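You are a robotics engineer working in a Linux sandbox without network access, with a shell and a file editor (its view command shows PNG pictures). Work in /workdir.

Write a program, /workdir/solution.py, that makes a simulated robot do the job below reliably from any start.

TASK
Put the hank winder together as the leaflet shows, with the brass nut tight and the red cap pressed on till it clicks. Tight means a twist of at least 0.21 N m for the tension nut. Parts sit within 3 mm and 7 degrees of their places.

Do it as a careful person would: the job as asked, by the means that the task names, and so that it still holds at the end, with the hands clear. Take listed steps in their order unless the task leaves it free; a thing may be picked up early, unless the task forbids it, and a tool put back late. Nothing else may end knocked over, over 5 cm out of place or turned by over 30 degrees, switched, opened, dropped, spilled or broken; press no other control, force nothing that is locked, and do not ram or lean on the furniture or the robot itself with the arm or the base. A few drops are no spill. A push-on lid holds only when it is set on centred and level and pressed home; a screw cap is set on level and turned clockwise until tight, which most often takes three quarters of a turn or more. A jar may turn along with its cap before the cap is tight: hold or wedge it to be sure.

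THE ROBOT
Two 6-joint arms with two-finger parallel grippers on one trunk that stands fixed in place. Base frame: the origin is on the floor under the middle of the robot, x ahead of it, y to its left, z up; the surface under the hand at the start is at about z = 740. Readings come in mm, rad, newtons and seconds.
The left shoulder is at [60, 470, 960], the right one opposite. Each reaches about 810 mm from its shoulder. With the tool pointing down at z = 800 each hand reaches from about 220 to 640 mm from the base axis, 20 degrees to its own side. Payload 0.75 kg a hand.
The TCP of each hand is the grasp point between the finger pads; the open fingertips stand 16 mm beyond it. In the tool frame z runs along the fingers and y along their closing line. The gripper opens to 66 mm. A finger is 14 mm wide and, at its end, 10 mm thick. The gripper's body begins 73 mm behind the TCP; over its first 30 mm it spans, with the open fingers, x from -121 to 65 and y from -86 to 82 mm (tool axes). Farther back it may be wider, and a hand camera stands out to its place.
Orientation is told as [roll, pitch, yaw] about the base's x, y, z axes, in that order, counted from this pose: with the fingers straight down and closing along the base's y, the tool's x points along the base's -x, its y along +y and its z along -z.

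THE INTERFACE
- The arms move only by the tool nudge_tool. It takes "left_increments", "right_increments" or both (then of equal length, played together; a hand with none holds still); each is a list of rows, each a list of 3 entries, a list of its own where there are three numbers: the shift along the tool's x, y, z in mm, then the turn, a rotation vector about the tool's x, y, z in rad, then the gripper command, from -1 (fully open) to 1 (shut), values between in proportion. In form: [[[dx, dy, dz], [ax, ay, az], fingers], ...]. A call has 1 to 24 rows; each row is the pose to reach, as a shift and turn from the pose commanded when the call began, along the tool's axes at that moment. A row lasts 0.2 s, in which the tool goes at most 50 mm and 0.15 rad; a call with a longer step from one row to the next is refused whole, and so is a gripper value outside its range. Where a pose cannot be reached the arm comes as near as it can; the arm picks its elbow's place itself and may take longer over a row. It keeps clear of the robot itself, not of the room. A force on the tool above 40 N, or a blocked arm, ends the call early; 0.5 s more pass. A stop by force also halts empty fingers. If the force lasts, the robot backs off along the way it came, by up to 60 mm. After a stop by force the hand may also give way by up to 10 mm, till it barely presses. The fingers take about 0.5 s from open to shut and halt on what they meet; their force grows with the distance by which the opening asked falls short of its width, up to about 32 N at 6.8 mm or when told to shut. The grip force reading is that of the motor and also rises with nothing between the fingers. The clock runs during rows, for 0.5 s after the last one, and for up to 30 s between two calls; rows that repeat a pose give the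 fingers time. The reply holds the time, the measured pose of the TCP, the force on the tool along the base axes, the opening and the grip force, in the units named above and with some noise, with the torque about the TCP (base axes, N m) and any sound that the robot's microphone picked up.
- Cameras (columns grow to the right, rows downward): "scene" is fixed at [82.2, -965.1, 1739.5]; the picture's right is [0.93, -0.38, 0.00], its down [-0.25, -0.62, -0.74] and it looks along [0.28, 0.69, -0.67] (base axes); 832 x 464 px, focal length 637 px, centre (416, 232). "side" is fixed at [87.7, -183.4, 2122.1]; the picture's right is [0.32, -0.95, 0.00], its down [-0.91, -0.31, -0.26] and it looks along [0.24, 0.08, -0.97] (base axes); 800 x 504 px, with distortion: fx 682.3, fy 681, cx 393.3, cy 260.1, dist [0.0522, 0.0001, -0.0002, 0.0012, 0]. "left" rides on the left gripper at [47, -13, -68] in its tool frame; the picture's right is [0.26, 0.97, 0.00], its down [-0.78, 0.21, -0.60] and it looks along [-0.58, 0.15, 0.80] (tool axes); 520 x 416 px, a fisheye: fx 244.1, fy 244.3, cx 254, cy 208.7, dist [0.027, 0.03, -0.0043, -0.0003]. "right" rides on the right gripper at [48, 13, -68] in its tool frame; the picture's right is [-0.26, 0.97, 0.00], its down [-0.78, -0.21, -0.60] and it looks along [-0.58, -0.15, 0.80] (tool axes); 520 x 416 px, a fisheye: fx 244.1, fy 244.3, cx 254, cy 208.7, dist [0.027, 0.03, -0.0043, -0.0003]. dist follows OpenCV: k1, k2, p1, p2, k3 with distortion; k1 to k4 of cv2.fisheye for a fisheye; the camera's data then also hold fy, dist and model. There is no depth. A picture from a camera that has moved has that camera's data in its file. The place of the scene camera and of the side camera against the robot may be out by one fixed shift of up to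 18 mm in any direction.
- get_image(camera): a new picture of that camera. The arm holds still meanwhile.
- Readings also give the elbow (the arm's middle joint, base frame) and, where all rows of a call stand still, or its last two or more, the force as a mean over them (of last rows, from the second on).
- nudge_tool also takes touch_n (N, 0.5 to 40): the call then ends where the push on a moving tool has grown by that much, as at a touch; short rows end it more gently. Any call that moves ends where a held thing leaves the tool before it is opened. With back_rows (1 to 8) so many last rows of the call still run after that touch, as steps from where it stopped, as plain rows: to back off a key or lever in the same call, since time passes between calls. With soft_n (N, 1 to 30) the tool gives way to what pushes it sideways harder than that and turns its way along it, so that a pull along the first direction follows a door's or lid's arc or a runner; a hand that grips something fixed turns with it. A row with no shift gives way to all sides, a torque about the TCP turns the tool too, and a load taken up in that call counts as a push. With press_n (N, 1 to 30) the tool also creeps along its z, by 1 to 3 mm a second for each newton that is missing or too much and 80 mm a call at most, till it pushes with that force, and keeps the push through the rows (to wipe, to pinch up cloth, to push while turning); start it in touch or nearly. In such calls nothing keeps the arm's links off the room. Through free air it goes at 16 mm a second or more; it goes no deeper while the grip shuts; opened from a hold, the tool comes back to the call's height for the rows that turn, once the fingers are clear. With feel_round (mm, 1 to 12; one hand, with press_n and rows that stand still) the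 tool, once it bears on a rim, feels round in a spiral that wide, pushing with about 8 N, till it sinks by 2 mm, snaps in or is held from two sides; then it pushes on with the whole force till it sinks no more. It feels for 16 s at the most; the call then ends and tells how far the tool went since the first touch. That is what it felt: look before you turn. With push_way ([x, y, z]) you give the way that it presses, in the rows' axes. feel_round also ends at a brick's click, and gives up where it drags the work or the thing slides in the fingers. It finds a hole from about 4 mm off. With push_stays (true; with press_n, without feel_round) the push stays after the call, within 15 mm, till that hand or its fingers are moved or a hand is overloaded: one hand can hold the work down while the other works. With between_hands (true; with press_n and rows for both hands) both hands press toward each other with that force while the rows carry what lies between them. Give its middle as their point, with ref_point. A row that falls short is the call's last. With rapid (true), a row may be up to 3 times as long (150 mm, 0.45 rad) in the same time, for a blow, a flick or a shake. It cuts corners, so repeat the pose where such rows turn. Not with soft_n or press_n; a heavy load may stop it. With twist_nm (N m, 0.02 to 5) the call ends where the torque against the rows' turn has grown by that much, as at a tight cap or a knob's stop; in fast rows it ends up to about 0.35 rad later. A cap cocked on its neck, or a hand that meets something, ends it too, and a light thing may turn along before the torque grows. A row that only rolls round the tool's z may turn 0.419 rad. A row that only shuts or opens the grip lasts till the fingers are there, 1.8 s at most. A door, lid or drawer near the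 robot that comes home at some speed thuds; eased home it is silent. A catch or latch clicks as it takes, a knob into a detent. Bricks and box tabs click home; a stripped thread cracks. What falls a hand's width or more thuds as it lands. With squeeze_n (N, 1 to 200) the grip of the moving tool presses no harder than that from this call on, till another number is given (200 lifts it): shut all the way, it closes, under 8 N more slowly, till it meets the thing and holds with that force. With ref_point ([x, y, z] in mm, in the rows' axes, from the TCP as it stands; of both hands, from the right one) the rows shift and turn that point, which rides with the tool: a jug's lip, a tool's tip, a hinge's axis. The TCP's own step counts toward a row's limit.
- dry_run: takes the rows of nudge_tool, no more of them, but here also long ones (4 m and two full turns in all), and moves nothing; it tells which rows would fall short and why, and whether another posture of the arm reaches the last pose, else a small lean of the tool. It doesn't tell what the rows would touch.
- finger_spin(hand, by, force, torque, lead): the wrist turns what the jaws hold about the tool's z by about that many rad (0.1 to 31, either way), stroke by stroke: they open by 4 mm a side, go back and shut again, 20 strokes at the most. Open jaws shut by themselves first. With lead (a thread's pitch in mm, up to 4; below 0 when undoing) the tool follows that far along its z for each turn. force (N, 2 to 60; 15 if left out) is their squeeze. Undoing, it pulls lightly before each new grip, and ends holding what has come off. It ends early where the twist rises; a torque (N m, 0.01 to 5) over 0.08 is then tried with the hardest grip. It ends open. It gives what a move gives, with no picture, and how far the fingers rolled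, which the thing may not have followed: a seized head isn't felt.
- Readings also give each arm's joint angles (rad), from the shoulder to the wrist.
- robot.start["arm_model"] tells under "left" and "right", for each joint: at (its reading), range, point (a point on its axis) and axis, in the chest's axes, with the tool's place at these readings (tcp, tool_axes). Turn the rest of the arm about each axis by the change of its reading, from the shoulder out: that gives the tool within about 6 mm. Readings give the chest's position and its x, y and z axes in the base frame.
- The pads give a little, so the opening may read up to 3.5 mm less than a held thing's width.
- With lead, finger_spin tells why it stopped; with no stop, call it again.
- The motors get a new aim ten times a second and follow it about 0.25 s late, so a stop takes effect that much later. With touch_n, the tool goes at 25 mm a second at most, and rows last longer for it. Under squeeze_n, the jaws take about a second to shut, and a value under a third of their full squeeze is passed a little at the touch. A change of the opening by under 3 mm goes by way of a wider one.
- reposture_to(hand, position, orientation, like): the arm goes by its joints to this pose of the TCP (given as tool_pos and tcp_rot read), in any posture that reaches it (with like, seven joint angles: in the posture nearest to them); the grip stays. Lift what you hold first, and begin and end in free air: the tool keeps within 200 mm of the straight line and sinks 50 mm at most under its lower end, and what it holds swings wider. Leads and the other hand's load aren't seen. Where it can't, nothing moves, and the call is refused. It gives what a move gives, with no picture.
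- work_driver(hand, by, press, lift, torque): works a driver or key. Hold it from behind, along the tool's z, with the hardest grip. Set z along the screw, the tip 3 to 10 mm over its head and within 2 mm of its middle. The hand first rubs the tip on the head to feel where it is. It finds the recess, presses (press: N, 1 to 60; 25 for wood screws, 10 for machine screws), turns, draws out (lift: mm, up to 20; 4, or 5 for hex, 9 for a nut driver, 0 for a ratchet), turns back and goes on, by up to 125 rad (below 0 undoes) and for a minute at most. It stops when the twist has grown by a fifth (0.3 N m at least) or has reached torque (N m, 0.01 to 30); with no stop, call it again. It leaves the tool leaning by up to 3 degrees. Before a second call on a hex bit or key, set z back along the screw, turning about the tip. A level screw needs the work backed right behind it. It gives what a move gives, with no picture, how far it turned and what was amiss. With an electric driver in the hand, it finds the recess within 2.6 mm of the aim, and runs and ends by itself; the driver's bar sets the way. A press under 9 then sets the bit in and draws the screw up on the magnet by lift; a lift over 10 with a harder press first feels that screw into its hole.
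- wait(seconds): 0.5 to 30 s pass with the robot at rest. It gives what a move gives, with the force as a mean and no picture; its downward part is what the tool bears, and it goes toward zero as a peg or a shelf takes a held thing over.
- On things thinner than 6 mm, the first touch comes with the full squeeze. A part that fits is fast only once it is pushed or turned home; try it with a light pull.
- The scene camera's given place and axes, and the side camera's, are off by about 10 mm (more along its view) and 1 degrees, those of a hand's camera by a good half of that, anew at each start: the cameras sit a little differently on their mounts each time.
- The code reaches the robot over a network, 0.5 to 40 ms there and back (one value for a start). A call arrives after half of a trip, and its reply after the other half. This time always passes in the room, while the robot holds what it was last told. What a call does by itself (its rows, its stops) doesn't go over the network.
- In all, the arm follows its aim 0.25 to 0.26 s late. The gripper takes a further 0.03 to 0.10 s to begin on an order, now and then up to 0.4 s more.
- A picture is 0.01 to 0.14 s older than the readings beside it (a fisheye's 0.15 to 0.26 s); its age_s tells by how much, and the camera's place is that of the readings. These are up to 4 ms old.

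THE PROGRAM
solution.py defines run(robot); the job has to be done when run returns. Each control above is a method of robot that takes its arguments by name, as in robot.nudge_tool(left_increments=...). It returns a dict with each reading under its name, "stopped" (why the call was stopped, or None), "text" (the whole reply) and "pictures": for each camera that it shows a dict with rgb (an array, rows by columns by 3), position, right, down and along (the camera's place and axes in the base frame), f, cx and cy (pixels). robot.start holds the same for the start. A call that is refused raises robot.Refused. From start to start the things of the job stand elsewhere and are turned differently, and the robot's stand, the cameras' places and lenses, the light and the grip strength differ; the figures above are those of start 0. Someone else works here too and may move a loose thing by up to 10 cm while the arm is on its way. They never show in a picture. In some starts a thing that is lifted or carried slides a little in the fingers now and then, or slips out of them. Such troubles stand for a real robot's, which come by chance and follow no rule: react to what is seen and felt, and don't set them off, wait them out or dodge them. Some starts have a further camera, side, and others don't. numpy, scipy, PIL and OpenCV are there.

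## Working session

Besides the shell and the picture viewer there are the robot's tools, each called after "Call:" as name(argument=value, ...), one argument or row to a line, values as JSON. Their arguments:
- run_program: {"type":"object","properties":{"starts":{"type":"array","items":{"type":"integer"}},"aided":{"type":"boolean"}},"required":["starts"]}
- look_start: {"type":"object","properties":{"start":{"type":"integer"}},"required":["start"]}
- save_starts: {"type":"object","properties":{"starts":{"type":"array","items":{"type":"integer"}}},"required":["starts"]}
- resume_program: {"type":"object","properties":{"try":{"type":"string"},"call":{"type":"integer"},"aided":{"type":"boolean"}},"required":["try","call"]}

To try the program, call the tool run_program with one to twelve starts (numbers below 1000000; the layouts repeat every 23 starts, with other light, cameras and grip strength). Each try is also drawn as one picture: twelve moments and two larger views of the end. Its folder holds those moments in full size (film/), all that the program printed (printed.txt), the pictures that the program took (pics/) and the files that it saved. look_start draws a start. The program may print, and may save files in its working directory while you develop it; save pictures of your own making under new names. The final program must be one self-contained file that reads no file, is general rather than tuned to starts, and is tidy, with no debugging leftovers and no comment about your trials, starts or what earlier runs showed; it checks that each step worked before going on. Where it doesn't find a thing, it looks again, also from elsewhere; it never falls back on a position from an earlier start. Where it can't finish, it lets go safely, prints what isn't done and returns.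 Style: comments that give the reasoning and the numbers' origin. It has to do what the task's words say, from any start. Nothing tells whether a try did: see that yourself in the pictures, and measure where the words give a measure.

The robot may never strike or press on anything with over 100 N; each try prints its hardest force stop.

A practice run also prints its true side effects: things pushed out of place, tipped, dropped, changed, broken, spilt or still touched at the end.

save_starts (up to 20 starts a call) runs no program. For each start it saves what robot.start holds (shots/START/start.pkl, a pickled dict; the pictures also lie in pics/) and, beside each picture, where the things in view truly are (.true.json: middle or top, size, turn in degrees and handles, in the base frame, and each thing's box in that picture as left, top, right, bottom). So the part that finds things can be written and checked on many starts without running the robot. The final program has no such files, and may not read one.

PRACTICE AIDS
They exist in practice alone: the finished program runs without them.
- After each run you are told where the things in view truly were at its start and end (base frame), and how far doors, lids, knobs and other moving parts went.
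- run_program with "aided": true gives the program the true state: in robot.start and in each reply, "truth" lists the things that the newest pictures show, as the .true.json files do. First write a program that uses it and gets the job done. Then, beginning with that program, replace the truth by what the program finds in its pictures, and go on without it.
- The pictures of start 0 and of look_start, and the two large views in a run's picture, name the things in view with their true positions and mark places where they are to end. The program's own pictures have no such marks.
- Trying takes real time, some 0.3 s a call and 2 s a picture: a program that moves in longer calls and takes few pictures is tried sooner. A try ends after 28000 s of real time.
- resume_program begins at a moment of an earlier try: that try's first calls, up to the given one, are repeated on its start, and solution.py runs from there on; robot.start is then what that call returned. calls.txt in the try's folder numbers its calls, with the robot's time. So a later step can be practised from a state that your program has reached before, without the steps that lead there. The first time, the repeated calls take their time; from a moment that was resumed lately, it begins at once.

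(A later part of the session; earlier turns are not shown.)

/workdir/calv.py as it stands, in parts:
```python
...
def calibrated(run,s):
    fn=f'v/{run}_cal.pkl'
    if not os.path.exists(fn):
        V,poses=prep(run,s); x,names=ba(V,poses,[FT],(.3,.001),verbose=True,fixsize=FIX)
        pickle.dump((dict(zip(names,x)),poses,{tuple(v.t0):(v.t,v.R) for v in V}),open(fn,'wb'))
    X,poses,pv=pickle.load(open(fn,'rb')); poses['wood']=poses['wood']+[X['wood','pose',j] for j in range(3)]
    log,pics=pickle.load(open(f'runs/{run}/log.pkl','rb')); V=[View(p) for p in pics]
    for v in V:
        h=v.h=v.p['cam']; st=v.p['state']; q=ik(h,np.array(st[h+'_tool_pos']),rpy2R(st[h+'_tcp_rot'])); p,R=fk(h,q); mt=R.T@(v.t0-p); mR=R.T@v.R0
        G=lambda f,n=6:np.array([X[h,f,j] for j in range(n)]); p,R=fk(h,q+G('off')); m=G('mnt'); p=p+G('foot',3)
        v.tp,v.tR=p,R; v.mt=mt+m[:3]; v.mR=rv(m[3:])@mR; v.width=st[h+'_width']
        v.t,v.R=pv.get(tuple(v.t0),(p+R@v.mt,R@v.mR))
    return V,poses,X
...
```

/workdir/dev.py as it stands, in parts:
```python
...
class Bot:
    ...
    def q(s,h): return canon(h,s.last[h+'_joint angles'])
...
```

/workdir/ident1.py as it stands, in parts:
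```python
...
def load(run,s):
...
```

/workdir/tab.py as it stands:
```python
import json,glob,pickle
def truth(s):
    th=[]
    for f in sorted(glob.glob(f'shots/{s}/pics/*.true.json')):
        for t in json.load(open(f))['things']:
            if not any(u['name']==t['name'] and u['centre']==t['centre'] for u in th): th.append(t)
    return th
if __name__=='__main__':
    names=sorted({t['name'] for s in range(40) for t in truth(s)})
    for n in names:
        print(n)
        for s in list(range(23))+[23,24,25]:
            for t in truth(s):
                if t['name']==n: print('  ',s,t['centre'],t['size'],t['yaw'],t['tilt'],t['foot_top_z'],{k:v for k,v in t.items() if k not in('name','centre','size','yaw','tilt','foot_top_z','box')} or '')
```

```bash
cd /workdir && mkdir -p src && cat > src/a_geometry.py <<'EOF'
"""Assemble the hank winder.

The hand cameras first calibrate both arms on the edges of the parts board and of the winder's base. Then each
part is found, picked up, measured in the fingers, threaded on and checked, in the leaflet's order. A part that is
out of the right arm's reach, or lies on its side, is first set down upright on a free spot.

Lengths are in mm, angles in rad, poses are 4 x 4 matrices. Sizes of things and colours are measured in calibrated
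hand camera pictures; the robot's figures are from its description.
"""
import cv2
import numpy as np
from scipy.spatial.transform import Rotation

cv2.setNumThreads(1)

X, Y, Z = np.eye(3)
DEG = np.pi / 180
TABLE = 740.0


class Trouble(Exception):
    """A step did not work; the caller looks again and tries anew."""


# ------------------------------------------------------------------------------------------------ poses

def norm(v):
    return np.linalg.norm(v, axis=-1)


def unit(v):
    return v / (norm(v)[..., None] + 1e-12)


def dot(a, b):
    return np.sum(a * b, axis=-1)


def angle(a, b):
    return np.arccos(np.clip(dot(unit(a), unit(b)), -1, 1))


def pose(turn=(0, 0, 0), shift=(0, 0, 0)):
    """Pose(s) from rotation vector(s) and position(s)."""
    turn, shift = np.broadcast_arrays(np.asarray(turn, float), np.asarray(shift, float))
    T = np.zeros(turn.shape[:-1] + (4, 4))
    T[..., :3, :3] = Rotation.from_rotvec(turn.reshape(-1, 3).copy()).as_matrix().reshape(turn.shape + (3,))
    T[..., :3, 3] = shift
    T[..., 3, 3] = 1
    return T


def about(axis, amount):
    return pose(np.multiply.outer(amount, axis))


def at(position):
    return pose(shift=position)


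def frame(x, z, origin):
    """Pose(s) with the given z axis and the x axis as near to x as that allows."""
    z = unit(np.asarray(z, float))
    x = unit(x - z * dot(x, z)[..., None])
    x, z, origin = np.broadcast_arrays(x, z, origin)
    T = at(origin)
    T[..., :3, :3] = np.stack([x, np.cross(z, x), z], -1)
    return T


def inv(T):
    return np.linalg.inv(T)


def turn_of(T):
    return Rotation.from_matrix(T[..., :3, :3].reshape(-1, 3, 3)).as_rotvec().reshape(T.shape[:-2] + (3,))


def place_of(T):
    return T[..., :3, 3]


def axis_of(T):
    return T[..., :3, 2]


def rotate(T, vectors):
    return vectors @ np.swapaxes(T[..., :3, :3], -1, -2)


def apply(T, points):
    """Points (n, 3) carried by one pose or by many; one point (3,) by one pose."""
    return rotate(T, points) + (place_of(T) if T.ndim == 2 else place_of(T)[..., None, :])


def grid(*ranges):
    """All combinations of the given values, one to a row."""
    return np.stack(np.meshgrid(*ranges, indexing="ij"), -1).reshape(-1, len(ranges)).astype(float)


# ------------------------------------------------------------------------------------------------ kinematics
# Link lengths and ranges as robot.start["arm_model"] lists them: waist, shoulder, elbow and a spherical wrist.

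SHOULDER = {"left": np.array([60.0, 470.0, 960.0]), "right": np.array([60.0, -470.0, 960.0])}
JOINT_AXES = (Z, Y, Y, Z, Y, Z)
UPPER_ARM, FOREARM, WRIST_TO_TCP = np.array([59.55, 0, 300.0]), 300.0, 199.8
LINKS = (0 * Z, UPPER_ARM, FOREARM * Z, 0 * Z, 0 * Z, WRIST_TO_TCP * Z)
# The ranges less a margin; the elbow and the wrist's pitch also keep away from their stretched (singular) poses.
JOINT_MIN = np.array([-2.9, -1.7, 0.50, -2.9, 0.20, -2.9])
JOINT_MAX = np.array([2.9, 1.15, 2.90, 2.9, 2.10, 2.9])
POINTING_DOWN = about(Y, np.pi)


def chain(side, q):
    """The frames of the six joints and, last, of the tool."""
    frames = [at(SHOULDER[side])]
    for j, (axis, link) in enumerate(zip(JOINT_AXES, LINKS)):
        frames.append(frames[-1] @ about(axis, q[..., j]) @ at(link))
    return frames


def forward(side, q):
    return chain(side, q)[-1]


def inverse(side, T):
    """Joint angles for tool pose(s), elbow up. Beyond reach the elbow comes out straight, which is off its range."""
    wrist = place_of(T) - WRIST_TO_TCP * axis_of(T) - SHOULDER[side]
    upper, lean = norm(UPPER_ARM), np.arctan2(UPPER_ARM[0], UPPER_ARM[2])
    bend = np.arccos(np.clip((dot(wrist, wrist) - upper ** 2 - FOREARM ** 2) / (2 * upper * FOREARM), -1, 1))
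    waist = np.arctan2(wrist[..., 1], wrist[..., 0])
    shoulder = (np.arctan2(norm(wrist[..., :2]), wrist[..., 2]) - lean
                - np.arctan2(FOREARM * np.sin(bend), upper + FOREARM * np.cos(bend)))
    M = about(Y, -shoulder - bend - lean) @ about(Z, -waist) @ T
    return np.stack([waist, shoulder, bend + lean, np.arctan2(M[..., 1, 2], M[..., 0, 2]),
                     np.arccos(np.clip(M[..., 2, 2], -1, 1)), np.arctan2(M[..., 2, 1], -M[..., 2, 0])], -1)


def room_to_limits(q):
    """How far the joint nearest to its limit is from it; below 0 the pose is not to be used."""
    return np.minimum(q - JOINT_MIN, JOINT_MAX - q).min(-1)


def read_pose(reading, side):
    turn = Rotation.from_euler("xyz", reading[side + "_tcp_rot"]).as_rotvec()
    return pose(turn, reading[side + "_tool_pos"]) @ POINTING_DOWN
EOF
cat > src/b_camera.py <<'EOF'
# ------------------------------------------------------------------------------------------------ pictures
# A colour is (ln R/G, ln G/B, ln brightness), all against the table's, so neither the light nor a camera's cast
# or exposure changes it.

TABLE_COLOUR, WOOD, GREEN = np.array([[0, 0, 0], [0.22, 0.30, 0.0], [-0.20, 0.13, -0.42]])


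def colour_of(rgb):
    logs = np.log(np.maximum(rgb, 0.02))
    return np.stack([logs[..., 0] - logs[..., 1], logs[..., 1] - logs[..., 2],
                     np.log(np.maximum(rgb.mean(-1), 0.02))], -1)


def rgb_of(colour):
    rgb = np.exp([colour[0], 0, -colour[1]])
    return rgb / rgb.mean()


def sample(image, uv):
    """The image at pixel positions of any shape, interpolated."""
    count = uv.size // 2
    rows = np.resize(uv.astype(np.float32), (count // 1024 + 1, 1024, 2))  # cv2.remap takes no very long rows
    values = cv2.remap(image, rows, None, cv2.INTER_LINEAR, borderMode=cv2.BORDER_REPLICATE)
    return values.reshape((-1,) + image.shape[2:])[:count].reshape(uv.shape[:-1] + image.shape[2:])


class View:
    """One hand camera picture, with the joint angles and the opening it was taken at."""

    LENS_RIM = 268  # px from the centre; the fisheye's picture is black beyond

    def __init__(self, hand, picture):
        self.hand, self.q, self.width, self.raw = hand, hand.q, hand.width, picture["rgb"]
        self.focal = np.array([picture["f"], picture["fy"]])
        self.centre = np.array([picture["cx"], picture["cy"]])
        self.dist = np.r_[picture["dist"][::-1], 1]
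        camera = frame(np.asarray(picture["right"]), picture["along"], picture["position"])
        self.read_mount = inv(forward(hand.side, self.q)) @ camera
        self.white = np.full(3, 110.0)
        self.edges = {}
        self.locate()

    def locate(self, state=None):
        """Set the camera's pose on the tool and in the room from the calibration."""
        error = (self.hand.calibration.state if state is None else state)[self.hand.slots]
        self.mount = pose(error[12:], place_of(self.read_mount) + error[9:12]) @ at(-place_of(self.read_mount))
        self.mount = self.mount @ self.read_mount
        self.links = at(error[6:9]) @ np.array(np.broadcast_arrays(*chain(self.hand.side, self.q + error[:6])))
        self.tool = self.links[-1]
        self.camera = self.tool @ self.mount
        self.eye = place_of(self.camera)

    def project(self, points, camera=None):
        camera = self.camera if camera is None else camera
        local = (points - place_of(camera)) @ camera[:3, :3]
        radius = np.hypot(local[..., 0], local[..., 1]) + 1e-9
        theta = np.arctan2(radius, local[..., 2])
        return local[..., :2] * (theta * np.polyval(self.dist, theta ** 2) / radius)[..., None] * self.focal + self.centre

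    def rays(self, uv):
        xy = (uv - self.centre) / self.focal
        radius = theta = norm(xy) + 1e-9
        for _ in range(5):
            theta = radius / np.polyval(self.dist, theta ** 2)
        local = np.concatenate([xy * (np.sin(theta) / radius)[..., None], np.cos(theta)[..., None]], -1)
        return rotate(self.camera, local)

    def inside(self, uv):
        size = np.array(self.raw.shape[1::-1])
        return np.all((uv > 3) & (uv < size - 4), -1) & (norm(uv - self.centre) < self.LENS_RIM)

    def rgb(self, uv):
        return (sample(self.raw, uv) + np.float32(1)) / self.white.astype(np.float32)

    def colour(self, uv):
        return colour_of(self.rgb(uv))

    def normals(self, points, tangents):
        """Pixel positions of edge points and the edges' normals there, to the right of the tangents."""
        uv = self.project(points)
        along = unit(self.project(points + 0.5 * tangents) - uv)
        return uv, np.stack([-along[..., 1], along[..., 0]], -1)

    def gradients(self, points, uv, normals):
        """Pixels that each point moves along its normal for each mm that it moves along x, y and z."""
        return np.stack([dot(self.project(points + 0.1 * axis) - uv, normals) / 0.1 for axis in (X, Y, Z)], -1)

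    def profiles(self, uv, normals, offsets, breadth=1):
        """RGB across edges, averaged over a few pixels along them against the grain."""
        across = uv[..., None, :] + normals[..., None, :] * offsets[:, None]
        along = np.stack([-normals[..., 1], normals[..., 0]], -1)[..., None, :]
        return sum(self.rgb(across + k * along) for k in range(-breadth, breadth + 1)) / (2 * breadth + 1)

    def balance(self):
        """Take the table as white. A camera's cast is constant, its exposure is not."""
        uv = grid(np.arange(4, self.raw.shape[1], 4), np.arange(4, self.raw.shape[0], 4))
        rays = self.rays(uv)
        spot = self.eye + rays * ((TABLE - self.eye[2]) / np.minimum(rays[:, 2:], -1e-3))
        # Only the middle of the table, in front of both arms, is sure to be neither floor nor wall.
        uv = uv[self.inside(uv) & (abs(spot[:, 0] - 465) < 175) & (abs(spot[:, 1] + 130) < 350)]
        rgb = sum(sample(self.raw, uv + step) + 1.0 for step in grid((-1, 1), (-1, 1))) / 4
        rgb = rgb[rgb.mean(-1) > 55]  # the fingers are darker
        casts = self.hand.casts
        guess = np.median(casts, 0) if casts else rgb_of((-0.08, 0))  # the table is a slightly cold grey
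        grey = (abs(colour_of(rgb / guess)[:, :2]).max(-1) < (0.1 if casts else 0.17)) & (rgb.mean(-1) < 190)
        if grey.sum() > 500:
            casts.append(np.median(rgb[grey] / rgb[grey].mean(-1, keepdims=True), 0))
        cast = np.median(casts, 0) if casts else guess
        colours = colour_of(rgb / cast)
        levels = np.concatenate([colours[norm(colours[:, :2] - c[:2]) < 0.09, 2] - c[2]
                                 for c in (TABLE_COLOUR, WOOD, GREEN)])
        self.white = cast * (np.exp(np.median(levels)) if len(levels) > 50 else 110)


# ------------------------------------------------------------------------------------------------ calibration
# The readings are a few mm and degrees off. Per arm, 15 numbers explain that to about 0.2 mm: six joint offsets,
# a shift of the arm's foot and the camera's pose on its mount. They are fitted together with the places (x, y, yaw)
# of the board and the base to the outlines of these two plates in all pictures.

class Plate:
    """A flat box whose outline is its bottom edge on the side near the camera and its top edge on the far side."""

    def __init__(self, slot, size, bottom, top, colour):
        self.slots, self.half, self.bottom, self.top, self.colour = slice(slot, slot + 3), np.array(size) / 2, bottom, top, colour

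    def pose(self, state):
        x, y, yaw = state[self.slots]
        return pose(yaw * Z, (x, y, 0))

    def outline(self, eye):
        """Points and tangents in the plate's frame, and which of them are bottom edges."""
        rows = []
        for axis, sign in ((0, 1), (0, -1), (1, 1), (1, -1)):
            out = sign * (X, Y)[axis]
            tangent, near = np.cross(Z, out), dot(eye, out) > self.half[axis]
            middle = out * self.half[axis] + Z * (self.bottom if near else self.top)
            reach = self.half[1 - axis] - 5
            rows += [np.r_[middle + s * tangent, tangent, near] for s in np.arange(-reach, reach + 1, 6)]
        rows = np.array(rows)
        return rows[:, :3], rows[:, 3:6], rows[:, 6] > 0

    def find_edges(self, view, state, reach):
        """Where this plate's colour gives way to the table's, within reach (px) of where it is expected."""
        T = self.pose(state)
        points, tangents, near = self.outline(apply(inv(T), view.eye))
        uv, normals = view.normals(apply(T, points), rotate(T, tangents))
        seen = view.inside(uv)
        if seen.sum() < 5:
            return None
        points, near, uv, normals = points[seen], near[seen], uv[seen], normals[seen]
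        offsets = np.arange(-reach - 5, reach + 5.1, 0.5)
        rgb = view.profiles(uv, normals, offsets, 2).astype(np.float32)
        colours, level = colour_of(rgb), rgb.mean(-1)
        spread = 0.3 * np.sum(self.colour[:2] ** 2)
        plate = cv2.blur(np.exp(-norm(colours[..., :2] - self.colour[:2]) ** 2 / spread) * (level > 0.25), (5, 1))
        table = cv2.blur(np.exp(-norm(colours[..., :2]) ** 2 / spread) * (level > 0.45) * (level < 1.5), (5, 1))
        match, offsets = plate[:, :-14] * table[:, 14:], offsets[7:-7]
        # The share of the plate's colour in each pixel; the contact shadow along a bottom edge is divided out.
        weights = rgb_of(self.colour) - 1
        share = rgb @ weights / (weights @ weights) / np.where(near[:, None], level, level[:, [level.shape[1] // 2]])
        slope = -cv2.GaussianBlur(np.gradient(share, 0.5, axis=1), (0, 0), 1.5, sigmaY=1e-3)[:, 7:-7]
        best = (match * np.clip(slope, 0, 0.3) * np.exp(-0.5 * (offsets / reach) ** 2)).argmax(1)
        best, fraction = peak(slope, best)
        rows = np.arange(len(uv))
        good = (match[rows, best] > 0.3) & (slope[rows, best] > 0.08)
        found = uv + normals * (offsets[best] + 0.5 * fraction)[:, None]
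        return (points[good], found[good], normals[good]) if good.sum() >= 5 else None


def peak(values, index):
    """Climb each row of values from index to the next maximum; give its index and the sub-sample fraction."""
    def value(k):
        return np.take_along_axis(values, (index + k)[..., None], -1)[..., 0]

    for _ in range(2):
        index = np.clip(index, 2, values.shape[-1] - 3)
        index = index + (value(1) > value(0)) - (value(-1) > value(0))
    curvature = np.minimum(value(-1) - 2 * value(0) + value(1), -1e-6)
    return index, np.clip(0.5 * (value(-1) - value(1)) / curvature, -1, 1)


BOARD = Plate(30, (280, 340), 743.0, 749.0, WOOD)
BASE = Plate(33, (99.3, 309.3), 745.0, 753.3, GREEN)


class Calibration:
    ARM_SPREAD = np.r_[np.array([0.6, 0.6, 0.6, 2.5, 1.5, 2.5]) * DEG, 4, 4, 2, [6] * 3, [0.5 * DEG] * 3]
    PLATE_SPREAD = np.array([60, 60, 0.15])
    # What the model leaves unexplained in any one picture; it caps the weight of that picture.
    VIEW_NOISE = np.diag(np.r_[[0.25] * 3, [0.05 * DEG] * 3] ** 2)

    def __init__(self):
        self.state = np.zeros(36)
        self.prior = self.state.copy(), np.diag(np.r_[self.ARM_SPREAD, self.ARM_SPREAD, self.PLATE_SPREAD,
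                                                      self.PLATE_SPREAD] ** -2.0)
        self.information = self.prior[1]
        self.views = []

    def find_plates(self, view):
        """First guess at both plates: the best fitting green and wooden rectangles in a top view of the table."""
        step, best = 4, {}
        xs, ys = np.arange(150, 850, step), np.arange(-800, 700, step)
        for plate in (BASE, BOARD):
            best[plate] = (0.45, None)
            for yaw in np.arange(-15, 16, 5) * DEG:
                spots = apply(about(Z, yaw), grid(xs, ys, [plate.top])).reshape(len(xs), len(ys), 3)
                uv = view.project(spots)
                colours = view.colour(uv)
                match = (norm(colours[..., :2] - plate.colour[:2]) < 0.13) & (colours[..., 2] > -0.9)
                match = (match & view.inside(uv)).astype(np.float32)
                inner, outer = (tuple(int(n) for n in (2 * plate.half[::-1] + rim) / step) for rim in (0, 40))
                within, around = (cv2.boxFilter(match, -1, size, normalize=False) for size in (inner, outer))
                score = (2 * within - around) / np.prod(inner)
                if plate is BOARD:  # this kit's board lies beside the base, to its left; another kit lies to its right
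                    score[abs(spots[..., 1] - best[BASE][1][1] - 360) > 150] = 0
                if score.max() > best[plate][0]:
                    best[plate] = (score.max(), np.r_[spots.reshape(-1, 3)[score.argmax(), :2], yaw])
            if best[plate][1] is None:
                return False
        for plate, (_, place) in best.items():
            self.state[plate.slots] = self.prior[0][plate.slots] = place
        return True

    def terms(self, view, plate, state):
        """A picture's edge residuals, their slopes by the camera's pose, and that pose's slopes by the state."""
        points, found, normals = view.edges[plate]
        T = plate.pose(state)
        points = apply(T, points)
        uv = view.project(points)
        slopes = view.gradients(points, uv, normals)
        by_camera = -np.hstack([slopes, np.cross(points - view.eye, slopes)])
        axes = np.array([link[:3, :3] @ axis for link, axis in zip(view.links, JOINT_AXES)])
        by_arm = np.zeros((6, 15))
        by_arm[:, :6] = np.hstack([np.cross(axes, view.eye - place_of(view.links[:6])), axes]).T
        by_arm[:3, 6:9] = np.eye(3)
        by_arm[:3, 9:12] = by_arm[3:, 12:] = view.tool[:3, :3]
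        by_state = np.zeros((6, len(state)))
        by_state[:, view.hand.slots] = by_arm
        by_state[:, plate.slots] = -np.array([[*X, 0, 0, 0], [*Y, 0, 0, 0], [*np.cross(Z, view.eye - place_of(T)), *Z]]).T
        return dot(uv - found, normals), by_camera, by_state

    def adjust(self, views, state, prior, scale, rounds):
        """Gauss-Newton steps; residuals beyond scale (px) count less and less."""
        for _ in range(rounds):
            information, slope = prior[1].copy(), prior[1] @ (state - prior[0])
            for view in views:
                view.locate(state)
                for plate in view.edges:
                    residuals, by_camera, by_state = self.terms(view, plate, state)
                    weighted = by_camera.T * 0.3 / (scale ** 2 * (1 + (residuals / scale) ** 2) ** (1 if scale > 4 else 2))
                    cap = by_state.T @ inv(np.eye(6) + weighted @ by_camera @ self.VIEW_NOISE)
                    information += cap @ weighted @ by_camera @ by_state
                    slope += cap @ weighted @ residuals
            state = state - np.linalg.solve(information, slope)
        for view in views:
            view.locate(state)
        return state, information

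    def add(self, view, rough):
        """Lock a picture onto the plates, searching ever more narrowly, and refit. False if it does not lock."""
        state = self.state
        searches = ((45, 12), (30, 6), (16, 3), (8, 1.5), (4, 0.7), (3, 0.6))
        for reach, scale in searches if rough else searches[-2:]:
            view.edges = {plate: edges for plate in (BOARD, BASE) for edges in [plate.find_edges(view, state, reach)] if edges}
            state, information = self.adjust([view], state, (self.state, self.information), scale, 3)
        residuals = np.concatenate([self.terms(view, plate, state)[0] for plate in view.edges] + [[]])
        if len(residuals) < 25 or np.median(abs(residuals)) > 0.6:
            view.locate()
            return False
        self.state, self.information = state, information
        if rough:
            self.views.append(view)
            self.state, self.information = self.adjust(self.views, state, self.prior, 0.7, 2)
        return True
EOF
cat > build.py <<'EOF'
import sys,glob
# build.py [extra.py]: concatenates src/*.py (+ an experiment that overrides run) into solution.py; lib.py is the plain one
parts=[open(f).read().strip('\n') for f in sorted(glob.glob('/workdir/src/*.py'))]
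core='\n\n\n'.join(parts)+'\n'
open('/workdir/lib.py','w').write(core)
open('/workdir/solution.py','w').write(core+''.join('\n\n'+open(f).read() for f in sys.argv[1:]))
EOF
python3 build.py; cat > t.py <<'EOF'
from lib import *
import pickle,time,calv
from tab import truth
np.set_printoptions(precision=2,suppress=True,linewidth=160)
class H:
    def __init__(s,side,cal): s.side=side; s.calibration=cal; s.casts=[]; s.slots=slice(0,15) if side=='left' else slice(15,30)
for s in (2,9,12,19):
    V,poses,Xc=calv.calibrated(f'006_start{s}',s)
    log,pics=pickle.load(open(f'runs/006_start{s}/log.pkl','rb')); cal=Calibration(); hs={k:H(k,cal) for k in SHOULDER}; t0=time.time(); found=False; W=[]
    order=[i for i,p in enumerate(pics) if p['cam']=='right']+[i for i,p in enumerate(pics) if p['cam']=='left']
    out=''
    for i in order:
        p=pics[i]; h=hs[p['cam']]; h.q=inverse(h.side,read_pose(p['state'],h.side)); h.width=p['state'][h.side+'_width']; v=View(h,p); v.balance(); W.append((i,v))
        if len(W)%40>17 or len(W)%40 in(0,1,2,3,4,5): continue
        if not found: found=cal.find_plates(v); print(i,found,cal.state[30:],poses)
        if found: out+='+' if cal.add(v,True) else '-'
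    print(out,time.time()-t0,cal.state[30:])
    for side in hs:
        d=[]
        for i,v in W:
            if v.hand.side==side:
                v.locate(); B=inv(BOARD.pose(cal.state)); B2=inv(pose(poses['wood'][2]*Z,(*poses['wood'][:2],0))); d.append(apply(B,place_of(v.tool))-apply(B2,V[i].tp))
        print(side,np.mean(d,0),np.std(d,0),np.degrees(cal.state[hs[side].slots][:6]),cal.state[hs[side].slots][6:12])
EOF
python3 t.py
```

```text
5 False [0. 0. 0. 0. 0. 0.] {'wood': array([488.99, 102.57,  -0.03]), 'base': array([ 460., -265.,    0.])}
6 False [0. 0. 0. 0. 0. 0.] {'wood': array([488.99, 102.57,  -0.03]), 'base': array([ 460., -265.,    0.])}
7 False [0. 0. 0. 0. 0. 0.] {'wood': array([488.99, 102.57,  -0.03]), 'base': array([ 460., -265.,    0.])}
8 False [0. 0. 0. 0. 0. 0.] {'wood': array([488.99, 102.57,  -0.03]), 'base': array([ 460., -265.,    0.])}
9 False [0. 0. 0. 0. 0. 0.] {'wood': array([488.99, 102.57,  -0.03]), 'base': array([ 460., -265.,    0.])}
10 False [0. 0. 0. 0. 0. 0.] {'wood': array([488.99, 102.57,  -0.03]), 'base': array([ 460., -265.,    0.])}
11 True [ 462.    112.      0.    458.15 -257.05    0.09] {'wood': array([488.99, 102.57,  -0.03]), 'base': array([ 460., -265.,    0.])}
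++++++++++++++++++ 9.944694757461548 [ 491.14   99.89   -0.03  460.32 -267.79   -0.  ]
left [ 0.2  -0.24 -0.68] [0.12 0.09 0.07] [ 0.21 -0.22  0.27 -1.41 -1.22  0.18] [ 1.63 -0.59  0.09 -2.93  1.04  6.55]
right [ 0.24 -0.43 -1.48] [0.13 0.07 0.09] [ 0.47  0.26  0.1  -2.49 -0.95  4.43] [-1.77  0.69  0.45  0.92 -0.76 -5.98]
5 False [0. 0. 0. 0. 0. 0.] {'wood': array([469.77, 194.88,   0.  ]), 'base': array([ 460., -165.,    0.])}
6 True [ 478.  208.    0.  454. -152.    0.] {'wood': array([469.77, 194.88,   0.  ]), 'base': array([ 460., -165.,    0.])}
+++++-+++++++++++++++++ 9.893835067749023 [ 467.76  190.24   -0.01  455.83 -169.45   -0.01]
left [-0.06 -0.23 -0.82] [0.09 0.13 0.14] [ 0.68 -0.08 -0.21 -3.7   0.84  0.35] [ 1.41  1.59 -0.75 -2.64 -3.44 -0.91]
right [-0.07  0.17 -0.09] [0.08 0.07 0.09] [-0.14  0.12 -0.32 -0.64  1.73  1.9 ] [ -1.37  -1.43  -1.31 -10.14  -3.05  11.58]
5 True [ 486.   80.    0.  454. -272.    0.] {'wood': array([489.64,  92.49,   0.04]), 'base': array([ 460., -265.,    0.])}
+++++++++++++++++++++-++ 9.054161310195923 [ 493.63   94.61    0.05  465.26 -263.17    0.  ]
left [ 0.13  0.25 -0.37] [0.03 0.05 0.06] [-0.36  0.28 -0.11  1.83 -0.45 -0.98] [ 0.87 -1.66  1.33  2.63  0.64 -3.92]
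right [-0.4  -0.38  0.37] [0.15 0.03 0.06] [ 0.66  0.49 -0.63 -1.87 -1.08  0.59] [-0.95  1.56 -0.42 -3.24  0.07 -2.76]
5 False [0. 0. 0. 0. 0. 0.] {'wood': array([400.11, 158.78,   0.04]), 'base': array([ 410., -215.,    0.])}
6 True [ 418.  152.    0.  414. -220.    0.] {'wood': array([400.11, 158.78,   0.04]), 'base': array([ 410., -215.,    0.])}
+++++++++++++++++++++++ 10.023974895477295 [ 404.96  157.12    0.03  413.33 -216.68   -0.  ]
left [ 0.21  0.22 -0.6 ] [0.1  0.07 0.06] [ 0.59  0.17 -0.46 -2.24 -0.99  1.39] [ 1.74  0.41 -0.13 -1.97 -2.18 -2.21]
right [-0.39 -0.32  0.31] [0.27 0.08 0.08] [ 0.03 -0.03 -0.04 -0.59 -1.16 -1.4 ] [-1.68 -0.45 -1.02  6.74  2.75  0.23]
```

```bash
cd /workdir && cut -c1-150 runs/007_start2/printed.txt | awk 'NR>10 && NR<=107 {print $1,$2,$3,$4,$5,$6,$7,$8,$9}' | sed 's/\[ */[/g' | cut -d']' -f1 | paste - - - - | column -t -s $'\t' | cut -c1-200; tail -22 runs/007_start2/printed.txt | cut -c1-125
```

```text
5 0.3 [-0.12  0.25  0.23  0.32  0.28 -0.24] [-2.9, -1.7, -1.6]
up t 142.8 dp [ -3.1  -1.9 -17.9] e [ 0.18 -1.69 -1.02 -0.36  0.45  0.27] q [-0.18 -1.98 -5.46  0.36  9.71 -0.27] F [-1.5, -0
dn t 143.5 dp [ -2.5  -1.3 -12.1] e [ 0.14 -1.46 -0.23 -0.33 -0.41  0.22] q [-0.14 -1.98 -5.62  0.33  9.7  -0.22] F [5.0, 2.2
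dn t 144.3 dp [-1.  -0.5 -7.8] e [ 0.16 -1.22  0.28 -0.37 -0.63  0.25] q [-0.16 -1.97 -5.51  0.37  9.05 -0.25] F [13.0, 7.5, 
dn t 145.0 dp [-1.1 -0.8 -5.9] e [ 0.17 -0.9   0.18 -0.33 -0.56  0.25] q [-0.17 -2.03 -4.81  0.33  8.13 -0.25] F [12.0, 6.7, 
dn t 145.7 dp [-0.9 -0.6 -3.6] e [ 0.18 -0.6   0.19 -0.39 -0.51  0.29] q [-0.18 -2.06 -4.24  0.39  7.22 -0.29] F [9.1, 4.7, 3
dn t 146.4 dp [-0.6 -0.6 -1.9] e [ 0.18 -0.37  0.18 -0.35 -0.46  0.28] q [-0.18 -1.99 -3.67  0.35  6.31 -0.28] F [7.4, 3.9, 5
dn t 147.2 dp [-0.7 -0.2  0. ] e [ 0.16 -0.09  0.13 -0.42 -0.39  0.29] q [-0.16 -1.98 -3.07  0.42  5.39 -0.29] F [6.1, 3.4, 5
dn t 147.9 dp [-0.9 -0.5  2.3] e [ 0.14  0.29  0.02 -0.32 -0.38  0.24] q [-0.14 -2.04 -2.43  0.32  4.54 -0.24] F [2.9, 2.7, 6
dn t 148.6 dp [-0.5 -0.3  3.1] e [ 0.14  0.26  0.22 -0.32 -0.56  0.13] q [-0.14 -1.69 -2.11  0.32  3.88 -0.13] F [3.3, 1.1, 6
dn t 149.3 dp [-0.8 -0.9  3.8] e [ 0.18  0.49  0.02 -0.3  -0.47  0.17] q [-0.18 -1.58 -1.42  0.3   2.95 -0.17] F [3.0, 2.3, 6
dn t 150.1 dp [-0.8 -0.6  3.3] e [ 0.16  0.37  0.11 -0.32 -0.54  0.16] q [-0.16 -1.1  -1.02  0.32  2.2  -0.16] F [3.2, 2.2, 6
dn t 150.8 dp [-1.2 -1.   3.8] e [ 0.18  0.5  -0.   -0.33 -0.57  0.18] q [-0.18 -0.88 -0.45  0.33  1.39 -0.18] F [2.7, 0.8, 6
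dn t 151.5 dp [-0.8 -0.7  3. ] e [ 0.17  0.37  0.05 -0.33 -0.48  0.18] q [-0.17 -0.37 -0.05  0.33  0.48 -0.18] F [3.8, 2.6, 6
up t 152.3 dp [-2.1 -1.3 -2.1] e [ 0.16 -0.02 -0.41 -0.33 -0.04  0.17] q [-0.16 -0.36 -0.03  0.33  0.87 -0.17] F [-8.7, -4.6,
up t 153.0 dp [-3.9 -2.3 -6.9] e [ 0.15 -0.36 -0.87 -0.3   0.17  0.15] q [-0.15 -0.38 -0.04  0.3   1.48 -0.15] F [-9.4, -5.0,
up t 153.7 dp [-4.  -2.6 -9.4] e [ 0.2  -0.69 -0.87 -0.36  0.16  0.27] q [-0.2  -0.39 -0.53  0.36  2.32 -0.27] F [-6.6, -5.2,
up t 154.4 dp [ -4.7  -2.8 -12.3] e [ 0.15 -0.98 -1.03 -0.29  0.25  0.14] q [-0.15 -0.45 -0.87  0.29  3.07 -0.14] F [-5.4, -3
up t 155.2 dp [ -4.2  -2.4 -14. ] e [ 0.15 -1.32 -0.84 -0.33  0.18  0.15] q [-0.15 -0.44 -1.57  0.33  3.98 -0.15] F [-2.9, -3
up t 155.9 dp [ -4.3  -2.  -15.7] e [ 0.07 -1.61 -0.74 -0.25  0.06  0.15] q [-0.07 -0.46 -2.2   0.25  4.94 -0.15] F [-0.9, -2
up t 156.6 dp [ -4.5  -2.3 -16.6] e [ 0.1  -1.65 -0.86 -0.27  0.11  0.18] q [-0.1  -0.72 -2.62  0.27  5.74 -0.18] F [-1.3, -1
up t 157.3 dp [ -4.3  -2.1 -16.1] e [ 0.09 -1.62 -0.79 -0.27  0.02  0.17] q [-0.09 -1.03 -3.26  0.27  6.69 -0.17] F [-1.0, -0bash: column: command not found
```

```bash
cd /workdir && python3 - <<'EOF'
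s=open('src/a_geometry.py').read()
s=s.replace('''    turn, shift = np.broadcast_arrays(np.asarray(turn, float), np.asarray(shift, float))
    T = np.zeros(turn.shape[:-1] + (4, 4))
    T[..., :3, :3] = Rotation.from_rotvec(turn.reshape(-1, 3).copy()).as_matrix().reshape(turn.shape + (3,))
    T[..., :3, 3] = shift
    T[..., 3, 3] = 1
    return T


def about(axis, amount):
    return pose(np.multiply.outer(amount, axis))


def at(position):
    return pose(shift=position)
''','''    turn = np.asarray(turn, float)
    K = (turn @ CROSS).reshape(turn.shape[:-1] + (4, 4))
    amount = np.sqrt(dot(turn, turn) + 1e-18)[..., None, None]
    return at(shift) @ (np.eye(4) + np.sin(amount) / amount * K + (1 - np.cos(amount)) / amount ** 2 * K @ K)


def about(axis, amount):
    return pose(np.multiply.outer(amount, axis))


def at(position):
    T = np.zeros(np.shape(position)[:-1] + (4, 4)) + np.eye(4)
    T[..., :3, 3] = position
    return T
''')
s=s.replace('''TABLE = 740.0
''','''CROSS = np.array([np.pad(np.cross(np.eye(3), axis), (0, 1)).ravel() for axis in (X, Y, Z)])  # v @ CROSS: v x (.)
TABLE = 740.0
''')
s=s.replace("    return np.linalg.norm(v, axis=-1)","    return np.sqrt(dot(v, v))").replace("    return np.sum(a * b, axis=-1)",'    return np.einsum("...i,...i", a, b)')
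open('src/a_geometry.py','w').write(s)
EOF
cat > src/d_hand.py <<'EOF'
# ------------------------------------------------------------------------------------------------ the hands

OPEN = 66.0


def friction_band(q):
    """Middle and half width of the range of (command - angle) in which each joint sticks.

    Measured by driving the joints to and fro. The shoulder's grows with the arm's weight, so with its reach.
    """
    lever = 306 * np.sin(q[1] + 0.196) + FOREARM * np.sin(q[1] + q[2])
    middle = np.array([0, 0.5 - 0.0022 * lever, -0.35, 0, -0.15, 0])
    half = np.array([0.17, 0.55 + 0.0008 * lever, 0.45, 0.22, 0.27, 0.2])
    return middle * DEG, half * DEG


class Hand:
    def __init__(self, robot, side, calibration):
        self.robot, self.side, self.calibration = robot, side, calibration
        self.slots = slice(0, 15) if side == "left" else slice(15, 30)
        self.casts = []
        self.note(robot.start)
        self.lead = friction_band(self.q)[0]  # how far each joint's command is believed to be ahead of its angle
        self.opening = self.width

    def note(self, reading):
        self.reading = reading
        self.q = inverse(self.side, read_pose(reading, self.side))
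        self.width = reading[self.side + "_width"]

    def tool_at(self, q):
        error = self.calibration.state[self.slots]
        return at(error[6:9]) @ forward(self.side, q + error[:6])

    def joints_for(self, T):
        error = self.calibration.state[self.slots]
        return inverse(self.side, at(-error[6:9]) @ T) - error[:6]

    @property
    def tool(self):
        return self.tool_at(self.q)

    def play(self, path, **options):
        """Take the joints through the rows of path. Each command leads by the friction in the way its joint goes."""
        for first in range(0, len(path), 24):
            start = inv(forward(self.side, self.q + self.lead))
            angles, command, rows, ways = self.q, self.q + self.lead, [], 0
            for q in path[first:first + 24]:
                middle, half = friction_band(q)
                moves = abs(q - angles) > 0.05 * DEG
                ways = np.where(moves, np.sign(q - angles), ways)
                command = np.where(moves, q + middle + ways * half, command)
                angles = np.where(moves, q, angles)
                step = start @ forward(self.side, command)
                rows.append([place_of(step).tolist(), turn_of(step).tolist(), 1 - 2 * self.opening / OPEN])
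            before = self.q
            self.note(self.robot.nudge_tool(**{self.side + "_increments": rows}, **options))
            # A joint that has moved trails at the band's edge; one that has not is somewhere within the band.
            lead = np.clip(command - self.q, middle - half, middle + half)
            self.lead = np.where((abs(self.q - before) > 0.3 * DEG) & (ways != 0), middle + ways * half, lead)
            if self.reading["stopped"]:
                self.lead = middle
                return False
        return True

    def line(self, goal, pace=26.0, start=None):
        """Joint rows that take the wrist straight to a tool pose, gently at both ends; pace is in mm a row."""
        q = np.array([self.q if start is None else self.joints_for(start), self.joints_for(goal)])
        ends = self.tool_at(q)
        wrists = place_of(ends) - WRIST_TO_TCP * axis_of(ends)
        length = max(norm(wrists[1] - wrists[0]) + WRIST_TO_TCP * angle(*axis_of(ends)), 280 * abs(q[1] - q[0])[3:].sum())
        count = int(length / pace) + 3
        speeds = np.minimum(np.minimum(np.arange(count) + 1, count - np.arange(count)), 3)
        shares = (np.cumsum(speeds) / speeds.sum())[:, None]
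        poses = self.tool_at(q[0] + shares * (q[1] - q[0]))
        poses[:, :3, 3] = wrists[0] + shares * (wrists[1] - wrists[0]) + WRIST_TO_TCP * axis_of(poses)
        return self.joints_for(poses)

    def go(self, goal, pace=26.0, **options):
        path = self.line(goal, pace)
        return self.play([*path, path[-1]], **options)

    def grip(self, opening, rows=3, **options):
        self.opening = opening
        return self.play([self.q] * rows, **options)

    def look(self):
        view = View(self, self.robot.get_image(camera=self.side)["pictures"][self.side])
        view.balance()
        return view
EOF
cat > exp_common.py <<'EOF'
import pickle
np.set_printoptions(precision=2,suppress=True,linewidth=170)
LOG=[]
def tool_pose(p,yaw=0,tilt=0,toward=0):
    return at(p)@about(Z,toward*DEG)@about(Y,-tilt*DEG)@about(Z,(yaw-toward)*DEG)@POINTING_DOWN
def keep(v,tag=''):
    d={k:getattr(v,k) for k in('q','width','raw','focal','centre','dist','read_mount','white')}; d['side']=v.hand.side; d['tag']=tag; d['others']={s:(h.q,h.width) for s,h in HANDS.items()}; d['truth']=v.hand.reading.get('truth'); LOG.append(d); return v
def save(cal): pickle.dump((LOG,cal.state),open('log.pkl','wb'))
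HANDS={}
def park(h): h.go(tool_pose((300,470 if h.side=='left' else -470,1020)))
def survey(robot,sides=('right','left'),n=9):
    cal=Calibration(); HANDS.update({s:Hand(robot,s,cal) for s in SHOULDER}); R,L=HANDS['right'],HANDS['left']
    park(L)
    for p,yaw,tilt in (((400,-120,1050),0,0),((400,-200,1050),0,0),((350,-50,1050),0,0)):
        R.go(tool_pose(p,yaw,tilt)); v=keep(R.look())
        if cal.find_plates(v) and cal.add(v,True): break
    print('plates',cal.state[30:])
    for s in sides:
        h=HANDS[s]; done=[h.q]; B=BOARD.pose(cal.state); S=BASE.pose(cal.state)
        spots=[apply(S,np.array([0,y,750.])) for y in(-60,100)]+[apply(B,np.array([x,y,750.])) for x,y in((-90,-110),(90,-110),(0,0),(-90,60))] if s=='right' else [apply(B,np.array([x,y,750.])) for x,y in((-100,130),(100,130),(100,0),(0,-120),(-100,-60))]
        for i in range(n):
            c=spots[i*len(spots)//n]; g=grid(np.arange(0,360,30),[0,15,30,42],np.arange(0,360,30),[160,220])
            T=at(c)@about(Z,g[:,2]*DEG)@about(Y,-g[:,1]*DEG)@about(Z,g[:,0]*DEG)@POINTING_DOWN@at(-np.outer(g[:,3],Z)); q=h.joints_for(T)
            ok=(room_to_limits(q)>.05)&(T[:,2,3]>885)&(abs(q[:,5]-q[:,0])<1.9)&(abs(q[:,3])<1)&(apply(T,np.array([[0,0,16.],[-121,0,-73],[65,0,-73]]))[:,:,0].max(1)<690)
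            if not ok.any(): print('no view',c); continue
            d=np.min([norm((q-p)*[1,1,1,1.5,1.5,.5]) for p in done],0)-.15*norm(q-h.q); k=np.argmax(np.where(ok,d,-9)); done.append(q[k])
            h.go(T[k]); print(s,i,q[k],cal.add(keep(h.look()),True),'err',place_of(h.tool)-place_of(T[k]),np.degrees(h.q-q[k]))
        print(np.sqrt(np.diag(inv(cal.information)))[h.slots][9:12],cal.state[h.slots][9:12])
        park(h)
    return cal,R,L
EOF
cat > exp1.py <<'EOF'
def run(robot):
    cal,R,L=survey(robot)
    S=BASE.pose(cal.state)
    for i,(y,yaw,tilt) in enumerate(((115,0,0),(-65,60,0),(52,0,20),(-130,90,0),(115,90,30),(0,-30,0))):
        T=tool_pose(apply(S,np.array([0,y,870.])),yaw,tilt,20)
        R.go(at(40*Z)@T); out=[place_of(R.tool)-place_of(T)-40*Z]
        R.go(T,8); out.append(place_of(R.tool)-place_of(T))
        for k in range(4):
            q=R.joints_for(T); R.play([q,q]); out.append(place_of(R.tool)-place_of(T))
        print('trim',*[o.round(1) for o in out],np.degrees(R.q-q))
        R.go(at(40*Z)@T)
    L.go(tool_pose((330,300,960)))
    for yaw in (0,45,90,135,-90,-45):
        R.go(tool_pose((360,-30,900),yaw))
        for z,d in ((900,150),(960,220)):
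            L.go(tool_pose((330,-30+d,z),90*0+-90,80,-90)); keep(L.look(),'grip')
        L.go(tool_pose((330,260,960),-90,70,-90))
    save(cal)
EOF
python3 build.py exp_common.py exp1.py; python3 t.py | grep +; python3 - <<'EOF'
exec(open('/workdir/solution.py').read())
for z,d in ((900,150),(960,220)): print(inverse('left',tool_pose((330,-30+d,z),-90,80,-90)))
print(inverse('left',tool_pose((330,260,960),-90,70,-90)))
for yaw in (0,45,90,135,-90,-45): print(inverse('right',tool_pose((360,-30,900),yaw)))
EOF
```

```text
++++++++++++++++++ 8.810276508331299 [ 491.14   99.89   -0.03  460.32 -267.79   -0.  ]
+++++-+++++++++++++++++ 8.430885553359985 [ 467.76  190.24   -0.01  455.83 -169.45   -0.01]
+++++++++++++++++++++-++ 8.186728715896606 [ 493.63   94.61    0.05  465.26 -263.17    0.  ]
+++++++++++++++++++++++ 9.256232738494873 [ 404.96  157.12    0.03  413.33 -216.68   -0.  ]
[-0.52  0.44  2.26 -1.97  1.2   2.73]
[-0.3   0.19  2.36 -1.72  1.26  2.55]
[-0.08  0.05  2.38 -1.4   1.26  2.39]
[ 0.97  0.69  1.06 -0.    1.39  0.97]
[ 0.97  0.69  1.06 -0.    1.39  0.19]
[ 0.97  0.69  1.06  0.    1.39 -0.6 ]
[ 0.97  0.69  1.06  0.    1.39 -1.38]
[ 0.97  0.69  1.06 -0.    1.39  2.54]
[ 0.97  0.69  1.06 -0.    1.39  1.76]
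```

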